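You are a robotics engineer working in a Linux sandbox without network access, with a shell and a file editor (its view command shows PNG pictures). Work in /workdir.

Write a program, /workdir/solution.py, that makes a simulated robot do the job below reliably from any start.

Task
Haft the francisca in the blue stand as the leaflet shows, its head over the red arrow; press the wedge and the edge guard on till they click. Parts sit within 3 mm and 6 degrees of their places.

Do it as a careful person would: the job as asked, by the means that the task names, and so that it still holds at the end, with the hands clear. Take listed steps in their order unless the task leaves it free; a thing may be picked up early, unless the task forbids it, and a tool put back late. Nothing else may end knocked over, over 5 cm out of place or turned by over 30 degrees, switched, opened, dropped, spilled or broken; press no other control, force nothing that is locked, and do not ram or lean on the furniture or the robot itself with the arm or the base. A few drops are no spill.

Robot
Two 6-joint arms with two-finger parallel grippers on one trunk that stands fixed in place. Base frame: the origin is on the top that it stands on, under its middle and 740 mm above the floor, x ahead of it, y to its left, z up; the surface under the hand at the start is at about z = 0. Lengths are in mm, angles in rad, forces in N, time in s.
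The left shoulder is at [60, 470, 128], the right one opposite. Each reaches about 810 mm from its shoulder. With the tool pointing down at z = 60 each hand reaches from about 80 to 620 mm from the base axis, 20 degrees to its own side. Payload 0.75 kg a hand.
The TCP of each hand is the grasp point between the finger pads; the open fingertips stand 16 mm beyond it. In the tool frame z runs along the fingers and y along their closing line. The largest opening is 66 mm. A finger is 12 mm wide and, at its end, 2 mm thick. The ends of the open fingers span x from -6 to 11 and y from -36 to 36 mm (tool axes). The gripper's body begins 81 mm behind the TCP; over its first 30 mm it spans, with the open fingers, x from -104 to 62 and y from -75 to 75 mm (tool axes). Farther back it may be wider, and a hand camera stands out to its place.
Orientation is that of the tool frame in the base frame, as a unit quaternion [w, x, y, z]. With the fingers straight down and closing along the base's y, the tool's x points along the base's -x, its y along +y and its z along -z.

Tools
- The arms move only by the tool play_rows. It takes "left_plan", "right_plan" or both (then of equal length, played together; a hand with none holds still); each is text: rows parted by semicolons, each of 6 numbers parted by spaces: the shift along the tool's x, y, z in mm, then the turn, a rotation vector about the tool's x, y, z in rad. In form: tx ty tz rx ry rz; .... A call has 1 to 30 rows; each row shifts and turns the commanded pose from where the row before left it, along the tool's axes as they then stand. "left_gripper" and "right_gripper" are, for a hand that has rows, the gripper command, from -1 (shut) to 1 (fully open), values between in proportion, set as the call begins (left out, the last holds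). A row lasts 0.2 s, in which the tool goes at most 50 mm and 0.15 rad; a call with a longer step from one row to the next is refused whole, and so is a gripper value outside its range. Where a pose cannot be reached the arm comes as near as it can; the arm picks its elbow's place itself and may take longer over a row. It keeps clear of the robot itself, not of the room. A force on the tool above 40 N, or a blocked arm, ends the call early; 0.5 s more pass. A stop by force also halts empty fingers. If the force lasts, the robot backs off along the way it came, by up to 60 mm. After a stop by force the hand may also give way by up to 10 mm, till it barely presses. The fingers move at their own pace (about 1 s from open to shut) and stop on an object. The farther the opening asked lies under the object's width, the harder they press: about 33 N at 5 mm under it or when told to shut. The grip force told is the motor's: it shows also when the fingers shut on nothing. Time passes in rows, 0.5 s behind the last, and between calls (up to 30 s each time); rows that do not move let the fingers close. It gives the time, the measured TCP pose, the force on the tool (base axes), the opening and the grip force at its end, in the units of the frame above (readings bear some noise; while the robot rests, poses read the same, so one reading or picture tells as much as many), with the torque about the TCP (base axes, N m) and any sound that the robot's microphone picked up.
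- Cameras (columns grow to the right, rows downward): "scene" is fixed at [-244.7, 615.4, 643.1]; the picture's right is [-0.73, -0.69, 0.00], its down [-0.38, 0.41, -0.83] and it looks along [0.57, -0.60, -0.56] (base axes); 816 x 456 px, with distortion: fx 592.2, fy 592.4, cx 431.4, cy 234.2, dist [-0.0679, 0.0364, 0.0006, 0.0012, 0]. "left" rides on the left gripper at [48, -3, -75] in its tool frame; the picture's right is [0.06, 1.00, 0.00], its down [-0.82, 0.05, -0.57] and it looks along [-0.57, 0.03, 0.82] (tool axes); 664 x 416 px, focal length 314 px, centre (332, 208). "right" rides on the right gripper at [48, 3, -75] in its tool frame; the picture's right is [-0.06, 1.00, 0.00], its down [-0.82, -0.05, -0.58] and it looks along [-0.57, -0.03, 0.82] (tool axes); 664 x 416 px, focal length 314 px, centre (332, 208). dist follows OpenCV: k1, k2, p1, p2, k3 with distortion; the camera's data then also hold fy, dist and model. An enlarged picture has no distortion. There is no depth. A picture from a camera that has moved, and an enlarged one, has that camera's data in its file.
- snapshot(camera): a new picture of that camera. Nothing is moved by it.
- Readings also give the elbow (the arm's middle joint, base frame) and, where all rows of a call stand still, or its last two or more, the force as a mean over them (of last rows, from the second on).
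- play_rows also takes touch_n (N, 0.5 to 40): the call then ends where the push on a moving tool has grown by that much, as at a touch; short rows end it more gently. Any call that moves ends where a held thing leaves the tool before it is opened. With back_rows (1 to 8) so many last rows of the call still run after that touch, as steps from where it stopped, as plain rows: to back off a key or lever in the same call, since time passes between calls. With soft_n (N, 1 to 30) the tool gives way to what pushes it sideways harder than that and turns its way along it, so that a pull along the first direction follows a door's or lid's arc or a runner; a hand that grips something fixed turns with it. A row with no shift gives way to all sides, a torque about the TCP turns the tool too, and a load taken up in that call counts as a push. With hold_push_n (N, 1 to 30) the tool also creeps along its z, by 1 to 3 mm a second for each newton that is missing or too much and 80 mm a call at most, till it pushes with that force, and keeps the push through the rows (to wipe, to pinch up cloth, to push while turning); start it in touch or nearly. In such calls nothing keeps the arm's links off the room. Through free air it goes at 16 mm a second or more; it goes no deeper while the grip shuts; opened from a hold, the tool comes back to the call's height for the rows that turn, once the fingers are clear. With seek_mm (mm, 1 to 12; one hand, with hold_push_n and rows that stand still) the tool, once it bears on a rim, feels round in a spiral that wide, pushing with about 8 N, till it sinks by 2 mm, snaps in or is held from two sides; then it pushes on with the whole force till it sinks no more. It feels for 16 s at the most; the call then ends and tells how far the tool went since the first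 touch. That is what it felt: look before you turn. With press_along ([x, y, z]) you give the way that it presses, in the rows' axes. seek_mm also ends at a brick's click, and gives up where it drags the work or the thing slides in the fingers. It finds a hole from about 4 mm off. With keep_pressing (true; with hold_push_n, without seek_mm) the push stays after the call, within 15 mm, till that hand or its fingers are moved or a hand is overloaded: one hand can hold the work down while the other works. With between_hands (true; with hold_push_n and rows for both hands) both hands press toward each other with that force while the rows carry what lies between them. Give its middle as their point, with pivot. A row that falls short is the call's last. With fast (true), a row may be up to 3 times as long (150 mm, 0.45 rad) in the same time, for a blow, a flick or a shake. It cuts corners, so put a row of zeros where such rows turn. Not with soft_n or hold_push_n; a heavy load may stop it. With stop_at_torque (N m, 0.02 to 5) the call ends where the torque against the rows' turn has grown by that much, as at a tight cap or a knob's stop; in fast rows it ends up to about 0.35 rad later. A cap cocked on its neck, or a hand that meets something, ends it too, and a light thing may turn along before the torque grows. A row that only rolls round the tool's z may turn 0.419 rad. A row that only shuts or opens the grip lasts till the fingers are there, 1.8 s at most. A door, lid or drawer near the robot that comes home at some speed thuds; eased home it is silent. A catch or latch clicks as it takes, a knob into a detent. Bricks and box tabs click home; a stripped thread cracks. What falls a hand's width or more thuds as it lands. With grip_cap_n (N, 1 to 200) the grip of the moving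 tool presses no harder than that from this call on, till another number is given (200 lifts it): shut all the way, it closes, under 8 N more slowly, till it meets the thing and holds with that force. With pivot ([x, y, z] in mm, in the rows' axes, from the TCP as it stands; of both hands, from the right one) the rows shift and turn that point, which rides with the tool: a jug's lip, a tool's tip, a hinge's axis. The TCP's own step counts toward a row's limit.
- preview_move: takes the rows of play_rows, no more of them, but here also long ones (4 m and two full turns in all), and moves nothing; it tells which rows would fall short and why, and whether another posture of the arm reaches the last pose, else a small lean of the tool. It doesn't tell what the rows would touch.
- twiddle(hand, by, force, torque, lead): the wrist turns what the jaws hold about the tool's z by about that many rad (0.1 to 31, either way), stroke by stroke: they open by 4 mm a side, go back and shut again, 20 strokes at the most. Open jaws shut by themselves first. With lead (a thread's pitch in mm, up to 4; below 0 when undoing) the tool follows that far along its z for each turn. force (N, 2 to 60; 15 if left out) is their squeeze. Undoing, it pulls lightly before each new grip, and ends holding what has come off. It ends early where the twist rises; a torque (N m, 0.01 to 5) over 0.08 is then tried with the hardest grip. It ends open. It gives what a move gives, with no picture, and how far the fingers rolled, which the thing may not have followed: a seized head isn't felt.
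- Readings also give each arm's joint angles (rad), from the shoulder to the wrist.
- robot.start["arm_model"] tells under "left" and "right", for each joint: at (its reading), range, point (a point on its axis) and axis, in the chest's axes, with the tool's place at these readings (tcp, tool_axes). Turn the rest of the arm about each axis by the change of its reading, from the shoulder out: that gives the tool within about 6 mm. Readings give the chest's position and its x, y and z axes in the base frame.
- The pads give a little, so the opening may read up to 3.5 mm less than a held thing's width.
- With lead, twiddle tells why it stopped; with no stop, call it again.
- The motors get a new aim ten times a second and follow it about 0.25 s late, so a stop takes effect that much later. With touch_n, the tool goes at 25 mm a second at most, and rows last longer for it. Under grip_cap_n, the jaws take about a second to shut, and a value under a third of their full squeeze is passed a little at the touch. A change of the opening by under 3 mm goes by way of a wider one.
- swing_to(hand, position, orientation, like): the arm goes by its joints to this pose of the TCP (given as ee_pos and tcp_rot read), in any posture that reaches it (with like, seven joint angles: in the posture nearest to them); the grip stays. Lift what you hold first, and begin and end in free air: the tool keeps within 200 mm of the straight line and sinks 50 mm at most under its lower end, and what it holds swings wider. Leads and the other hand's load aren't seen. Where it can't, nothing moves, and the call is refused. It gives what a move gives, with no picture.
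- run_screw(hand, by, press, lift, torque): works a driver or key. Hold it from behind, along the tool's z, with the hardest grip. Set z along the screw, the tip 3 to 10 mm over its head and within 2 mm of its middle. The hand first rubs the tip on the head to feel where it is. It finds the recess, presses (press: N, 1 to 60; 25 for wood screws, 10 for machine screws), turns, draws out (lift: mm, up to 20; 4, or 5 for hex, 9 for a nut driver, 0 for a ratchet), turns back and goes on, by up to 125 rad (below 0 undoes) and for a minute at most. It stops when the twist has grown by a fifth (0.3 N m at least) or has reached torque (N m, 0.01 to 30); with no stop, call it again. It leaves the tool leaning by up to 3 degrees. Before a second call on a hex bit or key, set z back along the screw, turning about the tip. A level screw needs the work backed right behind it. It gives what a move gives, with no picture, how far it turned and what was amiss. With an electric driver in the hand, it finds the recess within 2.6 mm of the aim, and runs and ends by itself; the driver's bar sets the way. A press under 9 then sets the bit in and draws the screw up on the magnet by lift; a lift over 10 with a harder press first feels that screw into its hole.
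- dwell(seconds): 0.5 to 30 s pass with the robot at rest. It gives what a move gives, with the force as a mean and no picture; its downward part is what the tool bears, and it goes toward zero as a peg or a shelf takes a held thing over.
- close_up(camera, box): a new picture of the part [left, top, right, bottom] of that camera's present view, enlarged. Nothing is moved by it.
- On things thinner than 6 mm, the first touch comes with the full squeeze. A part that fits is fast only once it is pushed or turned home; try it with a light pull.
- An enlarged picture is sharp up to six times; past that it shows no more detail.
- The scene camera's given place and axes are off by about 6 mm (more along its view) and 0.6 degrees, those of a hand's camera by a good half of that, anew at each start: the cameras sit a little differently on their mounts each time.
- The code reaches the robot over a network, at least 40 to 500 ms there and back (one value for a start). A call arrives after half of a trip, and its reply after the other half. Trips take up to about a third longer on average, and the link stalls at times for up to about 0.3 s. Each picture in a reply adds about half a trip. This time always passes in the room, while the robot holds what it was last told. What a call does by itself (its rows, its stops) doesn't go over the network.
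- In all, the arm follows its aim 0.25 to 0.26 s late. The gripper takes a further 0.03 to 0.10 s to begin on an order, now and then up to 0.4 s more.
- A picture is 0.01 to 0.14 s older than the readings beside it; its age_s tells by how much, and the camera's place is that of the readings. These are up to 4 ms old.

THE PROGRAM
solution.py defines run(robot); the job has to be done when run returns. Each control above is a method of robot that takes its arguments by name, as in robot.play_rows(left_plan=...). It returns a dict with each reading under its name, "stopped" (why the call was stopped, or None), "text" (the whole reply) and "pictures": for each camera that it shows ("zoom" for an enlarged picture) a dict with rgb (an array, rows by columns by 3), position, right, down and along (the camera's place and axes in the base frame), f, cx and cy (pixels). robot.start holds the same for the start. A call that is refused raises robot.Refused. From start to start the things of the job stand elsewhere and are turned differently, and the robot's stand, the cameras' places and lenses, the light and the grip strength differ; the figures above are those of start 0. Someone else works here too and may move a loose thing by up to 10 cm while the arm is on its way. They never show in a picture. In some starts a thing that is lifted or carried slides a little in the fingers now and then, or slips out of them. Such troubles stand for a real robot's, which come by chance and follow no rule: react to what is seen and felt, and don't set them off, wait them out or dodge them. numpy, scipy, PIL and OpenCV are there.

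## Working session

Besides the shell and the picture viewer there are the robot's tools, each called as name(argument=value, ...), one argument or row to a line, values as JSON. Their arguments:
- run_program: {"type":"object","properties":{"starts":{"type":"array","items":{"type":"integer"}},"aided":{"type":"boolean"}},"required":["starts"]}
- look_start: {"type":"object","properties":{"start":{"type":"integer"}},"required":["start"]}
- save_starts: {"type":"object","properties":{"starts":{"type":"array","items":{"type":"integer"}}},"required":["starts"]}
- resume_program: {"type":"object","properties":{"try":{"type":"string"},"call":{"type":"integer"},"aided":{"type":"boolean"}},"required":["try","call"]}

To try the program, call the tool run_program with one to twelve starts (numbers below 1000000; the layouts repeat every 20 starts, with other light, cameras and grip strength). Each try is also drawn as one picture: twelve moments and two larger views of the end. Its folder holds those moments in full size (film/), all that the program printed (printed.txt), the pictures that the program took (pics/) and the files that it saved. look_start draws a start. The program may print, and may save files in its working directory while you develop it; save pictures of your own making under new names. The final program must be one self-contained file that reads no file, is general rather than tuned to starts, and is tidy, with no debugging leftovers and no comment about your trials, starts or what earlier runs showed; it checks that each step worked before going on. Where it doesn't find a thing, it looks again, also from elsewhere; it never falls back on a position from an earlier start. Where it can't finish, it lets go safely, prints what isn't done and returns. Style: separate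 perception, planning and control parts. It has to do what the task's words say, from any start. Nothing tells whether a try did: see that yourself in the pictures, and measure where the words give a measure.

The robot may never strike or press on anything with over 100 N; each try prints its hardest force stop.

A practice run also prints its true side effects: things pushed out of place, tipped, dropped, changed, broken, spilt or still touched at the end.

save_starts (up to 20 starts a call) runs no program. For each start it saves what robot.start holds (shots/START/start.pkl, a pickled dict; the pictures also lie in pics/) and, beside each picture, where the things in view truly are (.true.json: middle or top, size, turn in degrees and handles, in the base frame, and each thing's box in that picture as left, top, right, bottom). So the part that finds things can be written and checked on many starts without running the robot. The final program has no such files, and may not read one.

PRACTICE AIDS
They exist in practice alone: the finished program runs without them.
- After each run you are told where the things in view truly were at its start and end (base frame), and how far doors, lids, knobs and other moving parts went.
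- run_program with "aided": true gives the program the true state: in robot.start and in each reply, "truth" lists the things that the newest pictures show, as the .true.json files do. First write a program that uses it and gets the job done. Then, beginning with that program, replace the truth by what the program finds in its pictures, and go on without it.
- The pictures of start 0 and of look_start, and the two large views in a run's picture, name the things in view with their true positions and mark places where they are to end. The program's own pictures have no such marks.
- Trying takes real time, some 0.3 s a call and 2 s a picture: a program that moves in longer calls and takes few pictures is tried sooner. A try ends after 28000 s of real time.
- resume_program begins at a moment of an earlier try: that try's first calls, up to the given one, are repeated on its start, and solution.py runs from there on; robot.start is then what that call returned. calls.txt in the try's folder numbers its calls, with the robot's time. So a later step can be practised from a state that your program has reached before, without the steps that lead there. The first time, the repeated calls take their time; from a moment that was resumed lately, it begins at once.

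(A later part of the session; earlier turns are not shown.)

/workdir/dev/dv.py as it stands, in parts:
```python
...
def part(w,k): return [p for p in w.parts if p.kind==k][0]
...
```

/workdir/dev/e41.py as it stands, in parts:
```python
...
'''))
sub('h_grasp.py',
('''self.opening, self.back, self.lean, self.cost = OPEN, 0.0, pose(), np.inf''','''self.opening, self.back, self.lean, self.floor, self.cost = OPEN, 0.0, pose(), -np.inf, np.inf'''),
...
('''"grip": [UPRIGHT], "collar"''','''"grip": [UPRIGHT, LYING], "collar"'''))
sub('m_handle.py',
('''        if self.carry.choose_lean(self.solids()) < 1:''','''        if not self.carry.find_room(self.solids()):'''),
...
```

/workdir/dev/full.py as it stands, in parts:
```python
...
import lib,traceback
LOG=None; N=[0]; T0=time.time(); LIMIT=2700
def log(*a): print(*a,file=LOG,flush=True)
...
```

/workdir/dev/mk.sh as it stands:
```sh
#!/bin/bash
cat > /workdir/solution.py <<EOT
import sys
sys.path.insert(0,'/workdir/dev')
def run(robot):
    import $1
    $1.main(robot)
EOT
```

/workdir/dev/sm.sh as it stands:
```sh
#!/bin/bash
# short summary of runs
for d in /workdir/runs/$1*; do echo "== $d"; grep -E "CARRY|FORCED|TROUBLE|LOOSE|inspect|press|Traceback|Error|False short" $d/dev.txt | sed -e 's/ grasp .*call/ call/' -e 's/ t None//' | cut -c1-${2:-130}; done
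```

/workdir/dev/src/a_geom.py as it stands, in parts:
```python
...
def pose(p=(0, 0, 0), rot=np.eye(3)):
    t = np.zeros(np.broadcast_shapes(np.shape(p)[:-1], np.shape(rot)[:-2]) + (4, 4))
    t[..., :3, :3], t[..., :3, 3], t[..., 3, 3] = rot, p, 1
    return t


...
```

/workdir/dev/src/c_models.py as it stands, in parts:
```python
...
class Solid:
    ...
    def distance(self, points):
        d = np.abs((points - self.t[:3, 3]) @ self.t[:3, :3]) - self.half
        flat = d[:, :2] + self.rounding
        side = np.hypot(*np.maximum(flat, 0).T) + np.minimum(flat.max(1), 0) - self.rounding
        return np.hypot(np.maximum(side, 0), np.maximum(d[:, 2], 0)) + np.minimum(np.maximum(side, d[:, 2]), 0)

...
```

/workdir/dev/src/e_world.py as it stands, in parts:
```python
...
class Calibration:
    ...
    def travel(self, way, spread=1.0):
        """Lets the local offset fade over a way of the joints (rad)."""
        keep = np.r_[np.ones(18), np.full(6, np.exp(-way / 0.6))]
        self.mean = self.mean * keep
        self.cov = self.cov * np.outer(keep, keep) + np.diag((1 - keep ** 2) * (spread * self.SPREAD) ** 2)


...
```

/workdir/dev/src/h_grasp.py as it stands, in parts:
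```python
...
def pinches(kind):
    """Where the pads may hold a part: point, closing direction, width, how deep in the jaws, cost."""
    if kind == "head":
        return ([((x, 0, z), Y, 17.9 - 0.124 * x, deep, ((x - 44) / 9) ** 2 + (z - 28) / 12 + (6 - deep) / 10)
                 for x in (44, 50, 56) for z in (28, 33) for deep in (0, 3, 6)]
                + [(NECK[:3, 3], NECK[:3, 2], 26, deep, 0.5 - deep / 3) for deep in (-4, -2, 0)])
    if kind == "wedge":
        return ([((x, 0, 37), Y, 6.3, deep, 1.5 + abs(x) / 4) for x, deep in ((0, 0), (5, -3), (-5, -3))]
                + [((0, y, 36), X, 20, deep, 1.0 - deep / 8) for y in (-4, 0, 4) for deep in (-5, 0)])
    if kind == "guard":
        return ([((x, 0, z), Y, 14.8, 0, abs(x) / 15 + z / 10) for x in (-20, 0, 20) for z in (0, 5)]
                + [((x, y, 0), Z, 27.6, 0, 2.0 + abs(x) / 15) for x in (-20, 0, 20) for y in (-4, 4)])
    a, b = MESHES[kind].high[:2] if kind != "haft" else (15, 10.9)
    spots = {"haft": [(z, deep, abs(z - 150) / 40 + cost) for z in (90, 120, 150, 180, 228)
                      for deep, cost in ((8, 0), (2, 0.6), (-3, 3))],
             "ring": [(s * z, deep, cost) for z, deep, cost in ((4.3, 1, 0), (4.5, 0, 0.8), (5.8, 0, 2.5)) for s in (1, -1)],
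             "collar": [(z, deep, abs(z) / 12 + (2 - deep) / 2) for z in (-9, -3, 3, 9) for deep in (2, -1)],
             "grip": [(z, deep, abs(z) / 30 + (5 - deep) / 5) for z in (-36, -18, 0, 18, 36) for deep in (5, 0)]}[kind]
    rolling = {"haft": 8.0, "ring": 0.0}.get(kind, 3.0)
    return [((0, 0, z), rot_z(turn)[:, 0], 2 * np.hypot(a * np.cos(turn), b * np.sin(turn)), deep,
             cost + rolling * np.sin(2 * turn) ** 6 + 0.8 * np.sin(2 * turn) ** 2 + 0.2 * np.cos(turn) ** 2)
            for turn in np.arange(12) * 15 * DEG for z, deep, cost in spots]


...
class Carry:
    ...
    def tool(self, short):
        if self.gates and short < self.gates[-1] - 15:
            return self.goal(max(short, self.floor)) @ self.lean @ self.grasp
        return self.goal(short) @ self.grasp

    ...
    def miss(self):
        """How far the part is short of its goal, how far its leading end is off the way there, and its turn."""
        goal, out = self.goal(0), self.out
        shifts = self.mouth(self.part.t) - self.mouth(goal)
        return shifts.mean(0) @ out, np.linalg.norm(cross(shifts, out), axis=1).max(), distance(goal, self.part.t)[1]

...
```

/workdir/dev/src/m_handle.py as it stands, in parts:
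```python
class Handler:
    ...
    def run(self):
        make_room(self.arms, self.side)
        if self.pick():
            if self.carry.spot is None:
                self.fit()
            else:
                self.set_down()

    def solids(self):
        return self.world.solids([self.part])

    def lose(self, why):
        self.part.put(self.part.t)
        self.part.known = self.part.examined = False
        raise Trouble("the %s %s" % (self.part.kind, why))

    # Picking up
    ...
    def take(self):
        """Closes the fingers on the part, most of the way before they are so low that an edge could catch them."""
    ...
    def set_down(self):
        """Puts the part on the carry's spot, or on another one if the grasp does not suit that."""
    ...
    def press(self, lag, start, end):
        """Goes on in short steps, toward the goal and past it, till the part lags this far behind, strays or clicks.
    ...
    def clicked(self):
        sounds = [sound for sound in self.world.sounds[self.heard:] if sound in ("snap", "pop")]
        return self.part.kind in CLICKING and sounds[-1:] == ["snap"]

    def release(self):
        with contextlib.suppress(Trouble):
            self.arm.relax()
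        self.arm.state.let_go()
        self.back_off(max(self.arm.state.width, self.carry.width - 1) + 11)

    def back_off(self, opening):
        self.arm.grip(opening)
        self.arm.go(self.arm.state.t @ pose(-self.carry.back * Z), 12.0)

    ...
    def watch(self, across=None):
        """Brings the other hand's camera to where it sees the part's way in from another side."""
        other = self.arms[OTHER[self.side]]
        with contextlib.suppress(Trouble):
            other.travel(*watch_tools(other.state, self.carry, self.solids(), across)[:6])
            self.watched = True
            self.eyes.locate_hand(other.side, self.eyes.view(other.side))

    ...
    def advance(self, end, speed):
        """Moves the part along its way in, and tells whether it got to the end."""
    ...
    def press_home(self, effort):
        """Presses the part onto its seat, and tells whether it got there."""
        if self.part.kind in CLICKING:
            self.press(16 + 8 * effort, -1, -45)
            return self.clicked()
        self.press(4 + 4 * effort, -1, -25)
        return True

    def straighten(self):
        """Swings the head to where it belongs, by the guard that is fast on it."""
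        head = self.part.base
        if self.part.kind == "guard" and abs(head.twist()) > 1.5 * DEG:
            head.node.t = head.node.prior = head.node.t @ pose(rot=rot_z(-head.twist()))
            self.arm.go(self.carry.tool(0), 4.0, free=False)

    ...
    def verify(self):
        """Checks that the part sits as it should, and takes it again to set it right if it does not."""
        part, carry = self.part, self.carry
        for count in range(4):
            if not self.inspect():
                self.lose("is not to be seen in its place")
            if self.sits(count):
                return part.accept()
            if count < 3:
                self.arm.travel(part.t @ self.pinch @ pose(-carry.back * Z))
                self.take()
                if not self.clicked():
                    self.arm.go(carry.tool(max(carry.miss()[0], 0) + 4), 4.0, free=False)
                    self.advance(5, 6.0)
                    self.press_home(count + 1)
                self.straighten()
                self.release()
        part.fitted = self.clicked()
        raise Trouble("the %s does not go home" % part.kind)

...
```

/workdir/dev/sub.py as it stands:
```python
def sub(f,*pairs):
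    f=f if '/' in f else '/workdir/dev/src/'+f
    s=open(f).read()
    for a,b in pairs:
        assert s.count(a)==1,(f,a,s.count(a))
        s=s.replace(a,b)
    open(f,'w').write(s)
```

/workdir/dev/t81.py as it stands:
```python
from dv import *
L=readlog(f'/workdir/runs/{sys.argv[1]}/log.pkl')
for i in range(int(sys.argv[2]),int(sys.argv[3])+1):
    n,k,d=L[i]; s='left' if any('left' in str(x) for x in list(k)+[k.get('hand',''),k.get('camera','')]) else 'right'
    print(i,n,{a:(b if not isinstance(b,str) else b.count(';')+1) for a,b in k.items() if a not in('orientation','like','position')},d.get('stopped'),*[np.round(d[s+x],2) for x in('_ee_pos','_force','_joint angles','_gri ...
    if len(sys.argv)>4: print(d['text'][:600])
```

resume_program(
  try="052_start251",
  call=456,
  aided=true,
)

```text
start 251: the program ran to its end; ended at 3432 s after 684 calls; force stops 0; side effects: none; picture: runs/054_start251/film.png
truly, at the start (base frame, mm): short hickory haft middle [195.0, 54.0, 25.0], turned 0.0 degrees; brass grip ring middle [382.0, 276.0, 17.0], turned 21.0 degrees; leather grip middle [229.0, 102.0, 36.0], turned 83.0 degrees; brass grip ring middle [481.0, 66.0, 7.0], turned 80.0 degrees; copper collar middle [399.0, -66.0, 14.0], turned 162.0 degrees; blunt francisca head middle [350.0, -224.0, 73.0], turned 91.0 degrees; walnut wedge middle [265.0, -175.0, 32.0], turned -90.0 degrees; red leather edge guard middle [89.0, 1.0, 14.0], turned -106.0 degrees; leaflet middle [564.0, 340.0, 133.0], turned -90.0 degrees
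truly, at the end (base frame, mm): short hickory haft middle [314.0, 78.0, 112.0], turned 90.0 degrees; brass grip ring middle [315.0, 79.0, 31.0], turned -89.0 degrees; leather grip middle [314.0, 78.0, 83.0], turned 91.0 degrees; brass grip ring middle [314.0, 78.0, 135.0], turned 91.0 degrees; copper collar middle [313.0, 76.0, 206.0], turned -91.0 degrees; blunt francisca head middle [313.0, 26.0, 257.0], turned 82.0 degrees; walnut wedge middle [313.0, 75.0, 266.0], turned -91.0 degrees; red leather edge guard middle [89.0, 1.0, 14.0], turned -106.0 degrees; leaflet middle [564.0, 340.0, 133.0], turned -90.0 degrees
Trouble: the wedge is not between the fingers as it should be
Trouble: cannot find the wedge
Trouble: cannot find the wedge
Trouble: no hand can take the wedge from where it lies
Trouble: cannot find the wedge
Trouble: no hand can take the wedge from where it lies
Trouble: cannot find the wedge
Trouble: cannot find the wedge
Not done: wedge, guard
calls 1140 real 1934 cpu 1202
```

```bash
cd /workdir/dev; rm resume.txt; ./sm.sh 054_ 150
```

```text
== /workdir/runs/054_start251
CARRY wedge right cost 3.0 spot None w 6 open 28 back 50 call 460
  press 5 short 2.8 off 1.4 turn 1.0 [ 3.3  4.6 15.9] []
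  inspect True short 0.7 off 0.3 turn 0.8 twists [-0.2 -1.1 -0.1 -2.4 -1.4  0.1  0.6]
  press 7 short 0.3 off 1.0 turn 0.6 [ 1.9  3.4 20. ] []
  inspect True short 0.7 off 0.1 turn 0.6 twists [-0.2 -1.1 -0.  -2.4 -1.5  0.5  0.4]
  press 9 short 0.3 off 0.5 turn 0.7 [-1.2 -1.9 18.6] []
  inspect True short 0.7 off 0.3 turn 0.8 twists [-0.8 -1.1 -0.1 -2.4 -1.4  0.9 -0.8]
  !! TROUBLE the wedge is not between the fingers as it should be call 544
  !! TROUBLE cannot find the wedge call 640
  !! TROUBLE cannot find the wedge call 743
  !! TROUBLE no hand can take the wedge from where it lies call 779
  !! TROUBLE cannot find the wedge call 872
CARRY wedge left cost 3.5 spot None w 6 open 17 back 50 call 944
  !! TROUBLE no hand can take the wedge from where it lies call 947
  !! TROUBLE cannot find the wedge call 1043
  !! TROUBLE cannot find the wedge call 1139
```

```bash
cd /workdir/dev; sed -n 2,60p ../runs/054_start251/dev.txt | grep -v blind | cut -c1-150 | head -42; python3 t81.py 054_start251 80 89 | cut -c1-150; ls ../runs/054_start251 | head -30 | tr '\n' ' '
```

```text
STATE 13 call 456
  travel left [426. 406. 350.] err 1.8 call 457
  travel right [ 424. -403.  339.] err 11.4 call 458
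CARRY wedge right cost 3.0 spot None w 6 open 28 back 50 grasp [ 8.1  0.  40.2] call 460 t None
  travel right [ 260. -215.   82.] err 6.1 call 462
   fit 1 wedge [0.7] E[-0.7  0.4 -0.4] y1 t2/1 L 0.94 arm 2.2/0.4
   fit 2 wedge [0.68] E[-0.6  0.3 -0.3] y0 t1/1 L 0.93 arm 0.8/0.2
  take [ 2.3  1.2 -0.5  0.1  0.6  0.3] width 4.5
   hold 3 0.87 [-0.4 -1.4  0.3  0.3  0.8  0.1] 4.5 E[-0.3  1.2  1. ] y1 t2/2
  travel right [310.  71. 336.] err 7.6 call 475
  travel left [163.  71. 313.] err 1.9 call 477
  locate left False [ 0.  0. -0.  0.  0.  0.]
   hold  0.75 [ 0.7 -0.2 -1.  -0.2 -0.2 -0.3] 4.6 E[-2.2  0.4 -0. ] y0 t1/1
   fit 4 wedge [0.67 0.72 0.73] E[-1.1  0.8 -1.2] y0 t0/1 haft [0.47 0.53 0.54] E[-0.8 -0.1 -0.6] y-1 t1/1 L 0.79 arm 1.3/0.5 1.1/0.2
  measure gate 25.0 short 35.9 off 2.0 turn 0.8 lean 0
  aligned 6 short 26.7 off 1.4 turn 0.1
  advance 13.0 True short 13.6 off 2.6 turn 0.6 [ 9.3 14.1  6.1]
  press 5 short 2.8 off 1.4 turn 1.0 [ 3.3  4.6 15.9] []
   fit 5 wedge [0.7  0.89 0.87] E[-0.9  0.5 -1.1] y0 t1/1 haft [0.42 0.54 0.69] E[-0.8  0.  -0.2] y-0 t1/1 L 1.07 arm 0.8/0.2 1.4/0.2
  inspect True short 0.7 off 0.3 turn 0.8 twists [-0.2 -1.1 -0.1 -2.4 -1.4  0.1  0.6]
  travel right [313.  32. 321.] err 2.6 call 497
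  take [ 0.6 -4.4 -0.8 -0.8  0.2 -0.4] width 4.6
  advance 5 True short 4.1 off 1.3 turn 0.7 [-1.9 -2.3 -5.6]
  press 7 short 0.3 off 1.0 turn 0.6 [ 1.9  3.4 20. ] []
   fit 6 wedge [0.69 0.89 0.86] E[ 0.   0.7 -0.8] y0 t1/1 haft [0.41 0.56 0.72] E[-0.   0.1 -0. ] y-0 t1/1 L 1.05 arm 0.3/0.1 0.4/0.1
  inspect True short 0.7 off 0.1 turn 0.6 twists [-0.2 -1.1 -0.  -2.4 -1.5  0.5  0.4]
  travel right [313.  32. 313.] err 5.6 call 518
  take [-0.5  0.4 -0.1 -0.2 -0.5 -0.5] width 4.9
  advance 5 True short 2.3 off 1.1 turn 0.7 [ 2.6  5.4 -2. ]
  press 9 short 0.3 off 0.5 turn 0.7 [-1.2 -1.9 18.6] []
   fit 7 wedge [0.7  0.89 0.89] E[-0.7  0.8 -0.7] y1 t1/1 haft [0.45 0.52 0.7 ] E[-1.   0.2  0.1] y-1 t1/1 L 1.07 arm 0.2/0.0 0.3/0.1
  inspect True short 0.7 off 0.3 turn 0.8 twists [-0.8 -1.1 -0.1 -2.4 -1.4  0.9 -0.8]
  travel right [310.  33. 317.] err 3.0 call 541
  !! TROUBLE the wedge is not between the fingers as it should be call 544
STATE 14 call 546
  travel left [424. 407. 350.] err 1.4 call 547
  travel right [ 426. -400.  341.] err 11.0 call 548
  travel right [ 526. -238.  169.] err 12.2 call 551
  locate right True [-1.7 -0.7 -0.8 -0.1 -0.1  0. ]
  travel right [444. -95. 140.] err 12.9 call 557
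  locate right False [ 0.  0. -0. -0. -0. -0.]
  identify 1 [ 697. -173.    6.] 2 False
80 play_rows {'right_plan': 1, 'right_gripper': -0.5060606060606061} None [312.8  67.5 279.4] [-3.6 -3.6 -2.1] [0.99 0.4  0.   1.05 0.5  1.03 2.45] 16
81 play_rows {'right_plan': 7} None [310.   33.  307.7] [ 6.8 12.2  5.2] [0.95 0.3  0.   1.11 0.52 1.11 2.43] 16.9
82 snapshot {'camera': 1} None
83 close_up {'camera': 1, 'box': [221, 72, 445, 213]} None
84 close_up {'camera': 1, 'box': [374, 137, 537, 229]} None
85 play_rows {'right_plan': 3} None [310.3  32.9 307.6] [ 7.6 10.4  4. ] [0.96 0.29 0.   1.11 0.48 1.1  2.47] 16.9
86 play_rows {'right_plan': 8} None [314.2  63.9 279.4] [-3.5 -7.1 -1.5] [1.   0.39 0.   1.06 0.46 1.04 2.49] 16.9
87 play_rows {'right_plan': 3} None [314.4  68.  275.4] [-0.9 -3.7  2. ] [1.   0.4  0.   1.06 0.46 1.02 2.48] 16.9
88 play_rows {'right_plan': 1, 'right_gripper': -1.0} None [314.5  68.2 275.2] [-5.2 -8.2  0.2] [1.   0.4  0.   1.06 0.46 1.02 2.48] 14.0
89 play_rows {'right_plan': 1, 'right_gripper': -0.14242424242424245} None [314.3  68.1 275.2] [-1.3 -3.2 -1.3] [1.   0.4  0.   1.05 0.46 1.03 2.48] 2
calls.txt dev.txt film film.png log.pkl o001_wedge.jpg o002_wedge.jpg o003_hold.jpg o004_wedge.jpg o005_wedge.jpg o006_wedge.jpg o007_wedge.jpg o008_wedge.jpg o009_wedge.jpg pics printed.txt solution.py src state13.pkl state14.pkl state15.pkl state16.pkl state17.pkl state18.pkl state19.pkl state20.pkl state21.pkl 
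```

```bash
cd /workdir/dev; python3 - <<'E'
from sub import sub
sub('h_grasp.py',("[((x, 0, 37), Y, 6.3, deep, 1.5 + abs(x) / 4) for x, deep in ((0, 0), (5, -3), (-5, -3))]",
"[((x, 0, 38), Y, 6.3, -3, 2.0 + abs(x) / 4) for x in (-4, 0, 4)]"))
sub('m_handle.py',("""            self.press(16 + 8 * effort, -1, -45)
""","""            self.press(16 + 8 * (effort + bool(self.part.failed_picks)), -1, -45)
"""),
("""            if count < 3:
                self.arm.travel(part.t @ self.pinch @ pose(-carry.back * Z))
                self.take()
                if not self.clicked():
                    self.arm.go(carry.tool(max(carry.miss()[0], 0) + 4), 4.0, free=False)
                    self.advance(5, 6.0)
                    self.press_home(count + 1)
                self.straighten()
                self.release()
""","""            if count == 3 or part.kind == "wedge":
                break
            self.arm.travel(part.t @ self.pinch @ pose(-carry.back * Z))
            self.take()
            if not self.clicked():
                self.arm.go(carry.tool(max(carry.miss()[0], 0) + 4), 4.0, free=False)
                self.advance(5, 6.0)
                self.press_home(count + 1)
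            self.straighten()
            self.release()
"""),
("""            self.set_down()
        elif arm.state.held:
            in_line = carry.spot is None and carry.miss()[1] < 15
            self.release()
            part.known = False
            if in_line:
                self.verify()
        elif distance(arm.state.t, part.t @ self.pinch)[0] < carry.back - 10:
            self.back_off(carry.opening)
""","""            self.set_down()
        elif arm.state.held:
            self.release()
            part.known = False
        elif distance(arm.state.t, part.t @ self.pinch)[0] < carry.back - 10:
            self.back_off(carry.opening)
        if not part.known and carry.spot is None and carry.miss()[1] < 15:
            self.watch(self.arms[OTHER[self.side]].state.t[:3, 2] if self.watched else None)
            self.verify()
"""))
E
sed -i 's/LIMIT=2700/LIMIT=1300/' full.py; ./mk.sh full
```

```text
(no output)
```

run_program(
  starts=[241,242,245,252,253,257,258,259],
  aided=true,
)

```text
start 241: the program ran to its end; ended at 771 s after 432 calls; force stops 0; side effects: none; picture: runs/055_start241/film.png
truly, at the start (base frame, mm): short hickory haft middle [245.0, 4.0, 25.0], turned 0.0 degrees; brass grip ring middle [486.0, 27.0, 7.0], turned 13.0 degrees; leather grip middle [311.0, 241.0, 55.0], turned -40.0 degrees; brass grip ring middle [473.0, 345.0, 7.0], turned 144.0 degrees; copper collar middle [417.0, 129.0, 14.0], turned 43.0 degrees; blunt francisca head middle [400.0, -274.0, 73.0], turned 91.0 degrees; walnut wedge middle [314.0, -225.0, 32.0], turned -90.0 degrees; red leather edge guard middle [442.0, -46.0, 19.0], turned -24.0 degrees; leaflet middle [614.0, 290.0, 133.0], turned -90.0 degrees
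truly, at the end (base frame, mm): short hickory haft middle [365.0, 28.0, 112.0], turned 90.0 degrees; brass grip ring middle [365.0, 29.0, 31.0], turned 91.0 degrees; leather grip middle [365.0, 28.0, 83.0], turned -90.0 degrees; brass grip ring middle [365.0, 27.0, 135.0], turned 92.0 degrees; copper collar middle [365.0, 26.0, 205.0], turned 90.0 degrees; blunt francisca head middle [365.0, -24.0, 257.0], turned 88.0 degrees; walnut wedge middle [365.0, 25.0, 265.0], turned 89.0 degrees; red leather edge guard middle [365.0, -91.0, 254.0], turned 94.0 degrees; leaflet middle [614.0, 290.0, 133.0], turned -90.0 degrees
Trouble: the ring is not where it was thought to be
Trouble: the wedge does not lie in the fingers as it should
Trouble: the wedge was put down aslant
The francisca is hafted.
calls 432 real 609 cpu 114

start 242: the program ran to its end; ended at 657 s after 367 calls; force stops 0; side effects: none; picture: runs/055_start242/film.png
truly, at the start (base frame, mm): short hickory haft middle [195.0, 54.0, 25.0], turned 0.0 degrees; brass grip ring middle [213.0, 253.0, 7.0], turned 121.0 degrees; leather grip middle [319.0, 168.0, 19.0], turned -33.0 degrees; brass grip ring middle [254.0, 89.0, 12.0], turned -11.0 degrees; copper collar middle [267.0, 36.0, 22.0], turned 34.0 degrees; blunt francisca head middle [350.0, -224.0, 73.0], turned 91.0 degrees; walnut wedge middle [265.0, -175.0, 32.0], turned -90.0 degrees; red leather edge guard middle [148.0, -265.0, 14.0], turned 86.0 degrees; leaflet middle [517.0, 294.0, 133.0], turned -93.0 degrees
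truly, at the end (base frame, mm): short hickory haft middle [315.0, 78.0, 112.0], turned 90.0 degrees; brass grip ring middle [315.0, 79.0, 31.0], turned 92.0 degrees; leather grip middle [315.0, 78.0, 83.0], turned -90.0 degrees; brass grip ring middle [315.0, 77.0, 135.0], turned 91.0 degrees; copper collar middle [315.0, 76.0, 205.0], turned -90.0 degrees; blunt francisca head middle [315.0, 26.0, 257.0], turned 90.0 degrees; walnut wedge middle [315.0, 75.0, 265.0], turned -89.0 degrees; red leather edge guard middle [315.0, -41.0, 254.0], turned -77.0 degrees; leaflet middle [517.0, 294.0, 133.0], turned -93.0 degrees
The francisca is hafted.
calls 367 real 560 cpu 105

start 245: the program ran to its end; ended at 795 s after 431 calls; force stops 0; side effects: none; picture: runs/055_start245/film.png
truly, at the start (base frame, mm): short hickory haft middle [245.0, 4.0, 25.0], turned 0.0 degrees; leather grip middle [518.0, 18.0, 45.0], turned -123.0 degrees; brass grip ring middle [462.0, 155.0, 7.0], turned -82.0 degrees; copper collar middle [366.0, 436.0, 14.0], turned 147.0 degrees; blunt francisca head middle [400.0, -274.0, 73.0], turned 91.0 degrees; walnut wedge middle [314.0, -225.0, 32.0], turned -90.0 degrees; red leather edge guard middle [233.0, -374.0, 14.0], turned 90.0 degrees; leaflet middle [595.0, 277.0, 133.0], turned -90.0 degrees
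truly, at the end (base frame, mm): short hickory haft middle [365.0, 28.0, 112.0], turned 90.0 degrees; brass grip ring middle [365.0, 29.0, 31.0], turned -87.0 degrees; leather grip middle [365.0, 28.0, 83.0], turned -90.0 degrees; brass grip ring middle [365.0, 27.0, 135.0], turned -90.0 degrees; copper collar middle [365.0, 26.0, 205.0], turned -90.0 degrees; blunt francisca head middle [365.0, -24.0, 257.0], turned 88.0 degrees; walnut wedge middle [365.0, 25.0, 265.0], turned -91.0 degrees; red leather edge guard middle [364.0, -91.0, 254.0], turned -85.0 degrees; leaflet middle [595.0, 277.0, 133.0], turned -90.0 degrees
Trouble: the wedge does not lie in the fingers as it should
Trouble: the wedge is not where it was thought to be
The francisca is hafted.
calls 431 real 631 cpu 108

start 252: the program ran to its end; ended at 664 s after 391 calls; force stops 0; side effects: none; picture: runs/055_start252/film.png
truly, at the start (base frame, mm): short hickory haft middle [145.0, 4.0, 25.0], turned 0.0 degrees; brass grip ring middle [334.0, 117.0, 7.0], turned -2.0 degrees; leather grip middle [381.0, 242.0, 37.0], turned 81.0 degrees; brass grip ring middle [55.0, 97.0, 7.0], turned -20.0 degrees; copper collar middle [158.0, 209.0, 14.0], turned 59.0 degrees; blunt francisca head middle [300.0, -274.0, 73.0], turned 91.0 degrees; walnut wedge middle [214.0, -225.0, 32.0], turned -90.0 degrees; red leather edge guard middle [377.0, -67.0, 14.0], turned -100.0 degrees; leaflet middle [496.0, 347.0, 133.0], turned -89.0 degrees
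truly, at the end (base frame, mm): short hickory haft middle [265.0, 28.0, 112.0], turned 90.0 degrees; brass grip ring middle [265.0, 27.0, 135.0], turned -90.0 degrees; leather grip middle [265.0, 28.0, 83.0], turned -90.0 degrees; brass grip ring middle [265.0, 29.0, 31.0], turned -91.0 degrees; copper collar middle [265.0, 26.0, 205.0], turned 90.0 degrees; blunt francisca head middle [265.0, -24.0, 257.0], turned 94.0 degrees; walnut wedge middle [265.0, 25.0, 265.0], turned -91.0 degrees; red leather edge guard middle [266.0, -91.0, 254.0], turned -75.0 degrees; leaflet middle [497.0, 348.0, 133.0], turned -89.0 degrees
The francisca is hafted.
calls 391 real 593 cpu 108

start 253: the program ran to its end; ended at 859 s after 448 calls; force stops 0; side effects: none; picture: runs/055_start253/film.png
truly, at the start (base frame, mm): short hickory haft middle [195.0, -46.0, 25.0], turned 0.0 degrees; brass grip ring middle [330.0, -128.0, 15.0], turned -112.0 degrees; leather grip middle [429.0, 66.0, 15.0], turned -164.0 degrees; brass grip ring middle [261.0, 112.0, 14.0], turned -63.0 degrees; copper collar middle [278.0, 399.0, 14.0], turned 101.0 degrees; blunt francisca head middle [350.0, -324.0, 73.0], turned 91.0 degrees; walnut wedge middle [265.0, -275.0, 32.0], turned -90.0 degrees; red leather edge guard middle [135.0, -229.0, 14.0], turned 106.0 degrees; leaflet middle [541.0, 230.0, 133.0], turned -86.0 degrees
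truly, at the end (base frame, mm): short hickory haft middle [315.0, -22.0, 112.0], turned 90.0 degrees; brass grip ring middle [315.0, -23.0, 135.0], turned -88.0 degrees; leather grip middle [315.0, -22.0, 83.0], turned 94.0 degrees; brass grip ring middle [315.0, -21.0, 31.0], turned -90.0 degrees; copper collar middle [315.0, -24.0, 205.0], turned -90.0 degrees; blunt francisca head middle [315.0, -74.0, 257.0], turned 91.0 degrees; walnut wedge middle [315.0, -25.0, 265.0], turned -90.0 degrees; red leather edge guard middle [315.0, -141.0, 254.0], turned 95.0 degrees; leaflet middle [541.0, 230.0, 133.0], turned -86.0 degrees
Trouble: the ring does not lie in the fingers as it should
The francisca is hafted.
calls 448 real 650 cpu 129

start 257: the program ran to its end; ended at 1012 s after 448 calls; force stops 0; side effects: none; picture: runs/055_start257/film.png
truly, at the start (base frame, mm): short hickory haft middle [195.0, 54.0, 25.0], turned 0.0 degrees; brass grip ring middle [85.0, 136.0, 7.0], turned 163.0 degrees; leather grip middle [471.0, 25.0, 45.0], turned -91.0 degrees; brass grip ring middle [310.0, 297.0, 17.0], turned -62.0 degrees; copper collar middle [83.0, 245.0, 14.0], turned -19.0 degrees; blunt francisca head middle [350.0, -224.0, 73.0], turned 91.0 degrees; walnut wedge middle [265.0, -175.0, 32.0], turned -90.0 degrees; red leather edge guard middle [157.0, -257.0, 14.0], turned 134.0 degrees; leaflet middle [542.0, 405.0, 133.0], turned -91.0 degrees
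truly, at the end (base frame, mm): short hickory haft middle [315.0, 80.0, 112.0], turned 90.0 degrees; brass grip ring middle [85.0, 136.0, 7.0], turned 163.0 degrees; leather grip middle [471.0, 25.0, 45.0], turned -91.0 degrees; brass grip ring middle [315.0, 79.0, 31.0], turned -88.0 degrees; copper collar middle [83.0, 245.0, 14.0], turned -19.0 degrees; blunt francisca head middle [350.0, -224.0, 73.0], turned 91.0 degrees; walnut wedge middle [265.0, -175.0, 32.0], turned -90.0 degrees; red leather edge guard middle [157.0, -257.0, 14.0], turned 134.0 degrees; leaflet middle [542.0, 405.0, 133.0], turned -91.0 degrees
Trouble: the ring is not to be seen in its place
Trouble: the ring is not to be seen in its place
Trouble: the ring is not to be seen in its place
Trouble: cannot find the ring
Trouble: cannot find the ring
Trouble: cannot find the ring
Trouble: cannot find the ring
Trouble: cannot find the ring
Not done: ring, grip, ring, collar, head, wedge, guard
calls 448 real 653 cpu 138

start 258: the program ran to its end; ended at 728 s after 416 calls; force stops 0; side effects: none; picture: runs/055_start258/film.png
truly, at the start (base frame, mm): short hickory haft middle [195.0, 4.0, 25.0], turned 0.0 degrees; brass grip ring middle [332.0, 358.0, 17.0], turned -122.0 degrees; leather grip middle [339.0, 140.0, 24.0], turned 13.0 degrees; brass grip ring middle [84.0, 237.0, 7.0], turned -70.0 degrees; copper collar middle [374.0, 176.0, 24.0], turned -147.0 degrees; blunt francisca head middle [350.0, -274.0, 73.0], turned 91.0 degrees; walnut wedge middle [265.0, -225.0, 32.0], turned -90.0 degrees; red leather edge guard middle [338.0, -455.0, 14.0], turned 177.0 degrees; leaflet middle [554.0, 250.0, 133.0], turned -90.0 degrees
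truly, at the end (base frame, mm): short hickory haft middle [315.0, 28.0, 112.0], turned 90.0 degrees; brass grip ring middle [315.0, 29.0, 31.0], turned -91.0 degrees; leather grip middle [315.0, 28.0, 83.0], turned -90.0 degrees; brass grip ring middle [315.0, 27.0, 135.0], turned -91.0 degrees; copper collar middle [315.0, 26.0, 205.0], turned -90.0 degrees; blunt francisca head middle [315.0, -24.0, 257.0], turned 87.0 degrees; walnut wedge middle [315.0, 25.0, 265.0], turned -91.0 degrees; red leather edge guard middle [314.0, -91.0, 254.0], turned -92.0 degrees; leaflet middle [554.0, 250.0, 133.0], turned -90.0 degrees
Trouble: the grip is not where it was thought to be
The francisca is hafted.
calls 416 real 602 cpu 114

start 259: the program ran to its end; ended at 1089 s after 506 calls; force stops 0; side effects: none; picture: runs/055_start259/film.png
truly, at the start (base frame, mm): short hickory haft middle [245.0, 54.0, 25.0], turned 0.0 degrees; brass grip ring middle [529.0, -10.0, 7.0], turned 50.0 degrees; leather grip middle [322.0, 231.0, 55.0], turned -155.0 degrees; brass grip ring middle [139.0, 289.0, 7.0], turned -80.0 degrees; copper collar middle [187.0, 113.0, 14.0], turned 95.0 degrees; blunt francisca head middle [400.0, -224.0, 73.0], turned 91.0 degrees; walnut wedge middle [315.0, -175.0, 32.0], turned -90.0 degrees; red leather edge guard middle [246.0, -295.0, 8.0], turned 113.0 degrees; leaflet middle [546.0, 380.0, 133.0], turned -92.0 degrees
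truly, at the end (base frame, mm): short hickory haft middle [365.0, 78.0, 112.0], turned 90.0 degrees; brass grip ring middle [366.0, 78.0, 135.0], turned 87.0 degrees; leather grip middle [365.0, 78.0, 83.0], turned 92.0 degrees; brass grip ring middle [365.0, 79.0, 31.0], turned 93.0 degrees; copper collar middle [366.0, 76.0, 205.0], turned 90.0 degrees; blunt francisca head middle [366.0, 26.0, 257.0], turned 92.0 degrees; walnut wedge middle [366.0, 75.0, 265.0], turned -91.0 degrees; red leather edge guard middle [365.0, -41.0, 254.0], turned 88.0 degrees; leaflet middle [546.0, 380.0, 133.0], turned -92.0 degrees
Trouble: the ring is not where it was thought to be
Trouble: the guard does not lie in the fingers as it should
The francisca is hafted.
calls 506 real 733 cpu 132
```

```bash
cd /workdir/dev; grep -B16 -A14 -m1 "ring is not to be seen" ../runs/055_start257/dev.txt | cut -c1-170; sed -n 63,141p src/d_paint.py; cat src/f_eyes.py
```

```text
   fit 10 ring [0.6  0.66 0.78] E[ 0.6 -1.7  0.5] y-2 t1/0 haft [0.58 0.47 0.59] E[ 0.5 -1.5  0.9] y-1 t0/0 L 0.82 arm 1.0/0.1 1.2/0.1
   blind None [(122, 113), (56, 95), (21, 80)]
  measure gate 244.0 short 255.6 off 1.6 turn 2.4 lean 0
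  aligned 6 short 250.6 off 0.4 turn 0.3
  advance 232.0 True short 232.6 off 0.6 turn 0.1 [-1.2 -1.7  3.9]
  advance 189.5 True short 188.7 off 0.1 turn 0.1 [-0.3  0.6  2.4]
   hold  0.89 [ 0.4  1.1 -0.3 -0.5  0.4 -1.5] 36.8 E[ 0.9 -2.6  0.5] y-3 t1/1
   fit 11 ring [0.6  0.68 0.83] E[ 0.9 -2.4  0.3] y-3 t1/1 haft [0.59 0.56 0.61] E[ 0.4 -1.8  0.7] y-1 t0/0 L 0.93 arm 0.7/0.3 0.2/0.0
   blind None [(85, 162), (56, 141), (28, 114)]
  measure gate 167.5 short 181.7 off 1.7 turn 1.5 lean 0
  aligned 5 short 175.7 off 1.2 turn 0.2
  advance 155.5 True short 156.0 off 0.7 turn 0.4 [-0.9 -1.5  2.4]
  advance 7 True short 7.3 off 0.6 turn 0.3 [-0.2 -0.4  3.6]
  press 2 short 0.7 off 1.0 turn 0.4 [-4.4  2.2 10.1] []
   fit 12 ring [0.67 0.   0.21] E[ 1.  -0.7 -0.2] y-1 t2/0 haft [0.85 0.8  0.66] E[ 0.3 -1.2  0. ] y-1 t0/0 L 0.50 arm 0.5/0.2 1.7/0.2
  inspect False short 0.0 off 0.0 turn 0.0 twists [-1.  0.]
  !! TROUBLE the ring is not to be seen in its place call 118
  travel right [ 312. -109.  329.] err 0.6 call 119
  locate right True [ 0.  -0.1 -0.  -0.   0.  -0.1]
   fit 13 ring [0.66 0.   0.21] E[ 1.  -0.8 -0.2] y-1 t2/0 haft [0.87 0.83 0.64] E[ 0.3 -1.2  0.1] y-1 t0/0 L 0.49 arm 0.0/0.0 0.0/0.0
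  inspect False short -0.0 off 0.0 turn 0.0 twists [-0.9 -0. ]
  !! TROUBLE the ring is not to be seen in its place call 123
  travel right [ 313. -109.  329.] err 0.4 call 124
  locate right True [-0.  -0.1 -0.   0.   0.  -0.1]
   fit 14 ring [0.67 0.   0.2 ] E[ 1.1 -0.7 -0.2] y-1 t2/0 haft [0.87 0.83 0.64] E[ 0.3 -1.2  0.1] y-1 t0/0 L 0.49 arm 0.0/0.0 0.0/0.0
  inspect False short -0.0 off 0.0 turn 0.0 twists [-0.9  0. ]
  !! TROUBLE the ring is not to be seen in its place call 128
STATE 3 call 128
  travel left [424. 406. 351.] err 1.0 call 129
  travel right [ 424. -406.  349.] err 0.7 call 131
  travel left [249. 209. 300.] err 1.6 call 133
LEAST_LIKENESS = {kind: 0.45 if kind == "head" else 0.55 for kind in MESHES}


def likenesses(fit, part, others):
    """How well (up to about 1.3) edges and colour together bear out a fitted part, in each view that shows it."""
    return [match.support.mean() + paint_fill(match.view, part, others) / 3
            for match in fit.matches if match.body is part and match.count > 15]


def likeness(fit, part, others):
    return float(np.mean(likenesses(fit, part, others) or [0.0]))


def silhouette(shape, triangles):
    """A mask of these triangles, given in pixels."""
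    mask = np.zeros(shape, np.uint8)
    for corners in np.rint(np.clip(triangles, -4000, 4000) * 8).astype(np.int32):
        cv2.fillConvexPoly(mask, corners, 1, cv2.LINE_8, 3)
    return mask


def covered(view, bodies, grow):
    """The pixels of a view that these bodies take up, with a border of grow mm."""
    mask = np.zeros(view.rgb.shape[:2], bool)
    for body in bodies:
        triangles = view.triangles([body])
        triangles = triangles[(triangles[:, :, 2] > 10).all(1)]
        if len(triangles):
            size = 2 * int(grow * view.f / np.median(triangles[:, :, 2])) + 3
            mask |= cv2.dilate(silhouette(mask.shape, view.pixels(triangles)), np.ones((size, size))) > 0
    return mask


class Patch:
    """What speaks for and against a paint round a point, seen square on from a view's camera."""

    SCALE = 1.25

    def __init__(self, view, point, radius, paint, explained, blockers):
        local = apply(inv(view.t), point)
        turn, self.size = turn_onto(Z, local), 2 * int(radius * self.SCALE)
        self.from_room, self.f = inv(view.t @ pose(rot=turn)), self.SCALE * np.linalg.norm(local)
        across = (np.arange(self.size) - self.size / 2) / self.f
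        rays = np.dstack([*np.meshgrid(across, across), np.ones((self.size, self.size))]) @ turn.T
        at, free = view.pixels(rays * 100).astype(np.float32), ~covered(view, explained, 1.5)
        layers = np.tensordot(evidence_weights(paint), view.paints, 1), 1 - np.float32(view.paints[BLACK])
        evidence, self.open = (cv2.remap(layer * free, at, None, cv2.INTER_LINEAR) for layer in layers)
        coarse = rays[2::4, 2::4]
        blocked = hidden(coarse.reshape(-1, 3) * np.linalg.norm(local), view.triangles([*blockers, *view.blockers]), 40)
        clear = cv2.resize(np.float32(~blocked.reshape(coarse.shape[:2])), evidence.shape)
        self.evidence, self.open = evidence * clear, self.open * clear

    def pixels(self, points):
        local = apply(self.from_room, points)
        return local[..., :2] / local[..., 2:] * self.f + self.size / 2

    def outline(self, mesh, t):
        """A mesh's silhouette and the patch's pixel at its corner."""
        front = mesh.normal @ inv(self.from_room @ t)[:3, 3] > mesh.offset
        pixels = self.pixels(apply(t, mesh.v))
        corner = np.floor(pixels.min(0))
        shape = np.ceil(pixels.max(0) - corner).astype(int)[::-1] + 1
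        return silhouette(shape, (pixels - corner)[mesh.f[front]]).astype(np.float32), corner

    def sums(self, layer, mesh, t, shifts):
        """The sums of a layer (in square mm) over the silhouettes of a mesh at a pose with each shift."""
        mask, corner = self.outline(mesh, t)
        middle = apply(t, mesh.middle)
        at = np.rint(corner + self.pixels(middle + shifts) - self.pixels(middle)).astype(int)
        low, size = at.min(0) - 1, np.ptp(at, axis=0) + mask.shape[::-1] + 2
        window = cv2.warpAffine(layer, np.c_[np.eye(2), -low].astype(float), tuple(size), flags=cv2.INTER_NEAREST)
        sums = cv2.dilate(cv2.matchTemplate(window, mask, cv2.TM_CCORR), np.ones((3, 3)))
        return sums[at[:, 1] - low[1], at[:, 0] - low[0]] / self.SCALE ** 2

    def agreement(self, mesh, t):
        """How well (-1 to 1) the paint fills a mesh's silhouette, and the share of that which is in sight."""
        whole, seen, paint = (self.sums(layer, mesh, t, np.zeros((1, 3)))[0]
                              for layer in (np.ones_like(self.open), self.open, self.evidence))
        return paint / max(seen, 1.0), seen / max(whole, 1.0)


# ======================================================================================
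# Perception: taking pictures and measuring in them
# ======================================================================================

class Eyes:
    """Takes pictures, and keeps the table's colour as each camera sees it."""

    SPOTS = spread(0, 500, -440, 440, 0, 26, 45)

    def __init__(self, robot, world):
        self.robot, self.world, self.samples = robot, world, {camera: np.zeros((0, 3)) for camera in (*HANDS, "scene")}

    def chain(self, camera):
        arm = self.world.arms.get(camera)
        return [arm.node, arm.mount] if arm else [self.world.scene]

    def view(self, camera, picture=None):
        picture = picture or self.robot.snapshot(camera=camera)["pictures"][camera]
        arm = self.world.arms.get(camera)
        if arm:
            arm.move(camera_pose(picture) @ inv(arm.told_mount))
        view = View(picture, self.chain(camera), self.world.blockers(camera))
        if len(self.samples[camera]) < 2500:
            spots = self.SPOTS[self.world.ground(self.SPOTS) == 0]
            u, v = np.rint(view.project(spots[view.shows(spots)])[0]).astype(int).T
            self.samples[camera] = np.vstack([self.samples[camera], colours(view.smooth[v, u])])
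        view.table = np.median(self.samples[camera], 0) if len(self.samples[camera]) else np.zeros(3)
        return view

    def zoom(self, camera, points, border=15.0):
        """An enlarged view of these points with a border (mm) round them."""
        lens = self.robot.start["pictures"][camera]
        size = np.array(lens["rgb"].shape[1::-1])
        local = apply(inv(chain_pose(self.chain(camera))), points)
        pixels = local[:, :2] / np.maximum(local[:, 2:], 10) * lens["f"] + [lens["cx"], lens["cy"]]
        span = np.ptp(pixels, axis=0) + 2 * border * lens["f"] / max(local[:, 2].mean(), 10)
        half = size / 2 * np.clip((span / size).max(), 1 / 5, 1)
        middle = np.clip((pixels.min(0) + pixels.max(0)) / 2, half, size - half)
        corners = [int(v) for v in (*(middle - half), *(middle + half))]
        return self.view(camera, self.robot.close_up(camera=camera, box=corners)["pictures"]["zoom"])

    def learn(self, fit):
        """Takes what a fit says of the hands into their calibration."""
        for arm in self.world.arms.values():
            if arm.node in fit.free:
                arm.calibration.learn(arm.node, arm.q, fit.covariance(arm.node))

    def find_mount(self, side, view):
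        """Finds how a hand's camera sits from where its finger tips show."""
        arm = self.world.arms[side]
        shift, _, _ = best_shift(view, arm.tips, 30)
        arm.mount.t = step(arm.mount.t, np.r_[-shift / view.f * 80, 0, 0, 0, 0])
        Fit([view], arm.tips, [arm.mount], (4, 2, 1))

    def locate_hand(self, side, view):
        """Finds a hand's true pose from the fixtures in its camera's view, and tells whether that worked."""
        arm, fixtures = self.world.arms[side], self.world.fixtures
        doubt = arm.doubt
        for span in ([3 * doubt] if doubt > 0.6 * DEG else []) + [2 * DEG]:
            rolls = np.arange(-span, span, 1.5 * DEG) if span > 2 * DEG else [0.0]
            shift, roll, _ = best_shift(view, fixtures, view.f * span * 1.1, rolls, self.world.known_parts())
            turn = view.t[:3, :3] @ [shift[1] / view.f, -shift[0] / view.f, -roll]
            arm.node.t = turned(arm.node.t, turn, view.t[:3, 3])
        fit = Fit([view], fixtures, [arm.node], (10, 5, 2.5, 1.5), self.world.known_parts())
        good = fit.support() > 0.45 and fit.seen() > 100
        if good:
            self.learn(fit)
        arm.calibration.node(arm.node, arm.q)
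        return good

    def measure(self, views, bodies, nodes):
        """Fits the bodies, the fixtures and the first view's fingers, with these nodes and the cameras free to move."""
        cameras = list(dict.fromkeys(view.chain[0] for view in views))
        tips = [tip for arm in self.world.arms.values() if arm.node is cameras[0] and views[1:] for tip in arm.tips]
        return Fit(views, bodies + self.world.fixtures + tips, cameras + nodes, (5, 3, 1.5, 1), self.world.known_parts())


def blind_line(fit, views, part, bases, point, way):
    """The line, across a part's way in, along which the views do not tell how it stands to its bases; else None."""
    info, flat = 0.02 * np.eye(3), np.eye(3) - np.outer(way, way)
    for view in views:
        if min(fit.found(view, [part], point, 120), fit.found(view, bases, point, 70)) > 25:
            sight = unit(point - view.t[:3, 3])
            info += np.eye(3) - np.outer(sight, sight)
    spreads, lines = np.linalg.eigh(flat @ np.linalg.inv(info) @ flat)
    return lines[:, -1] if spreads[-1] > 5 else None
```

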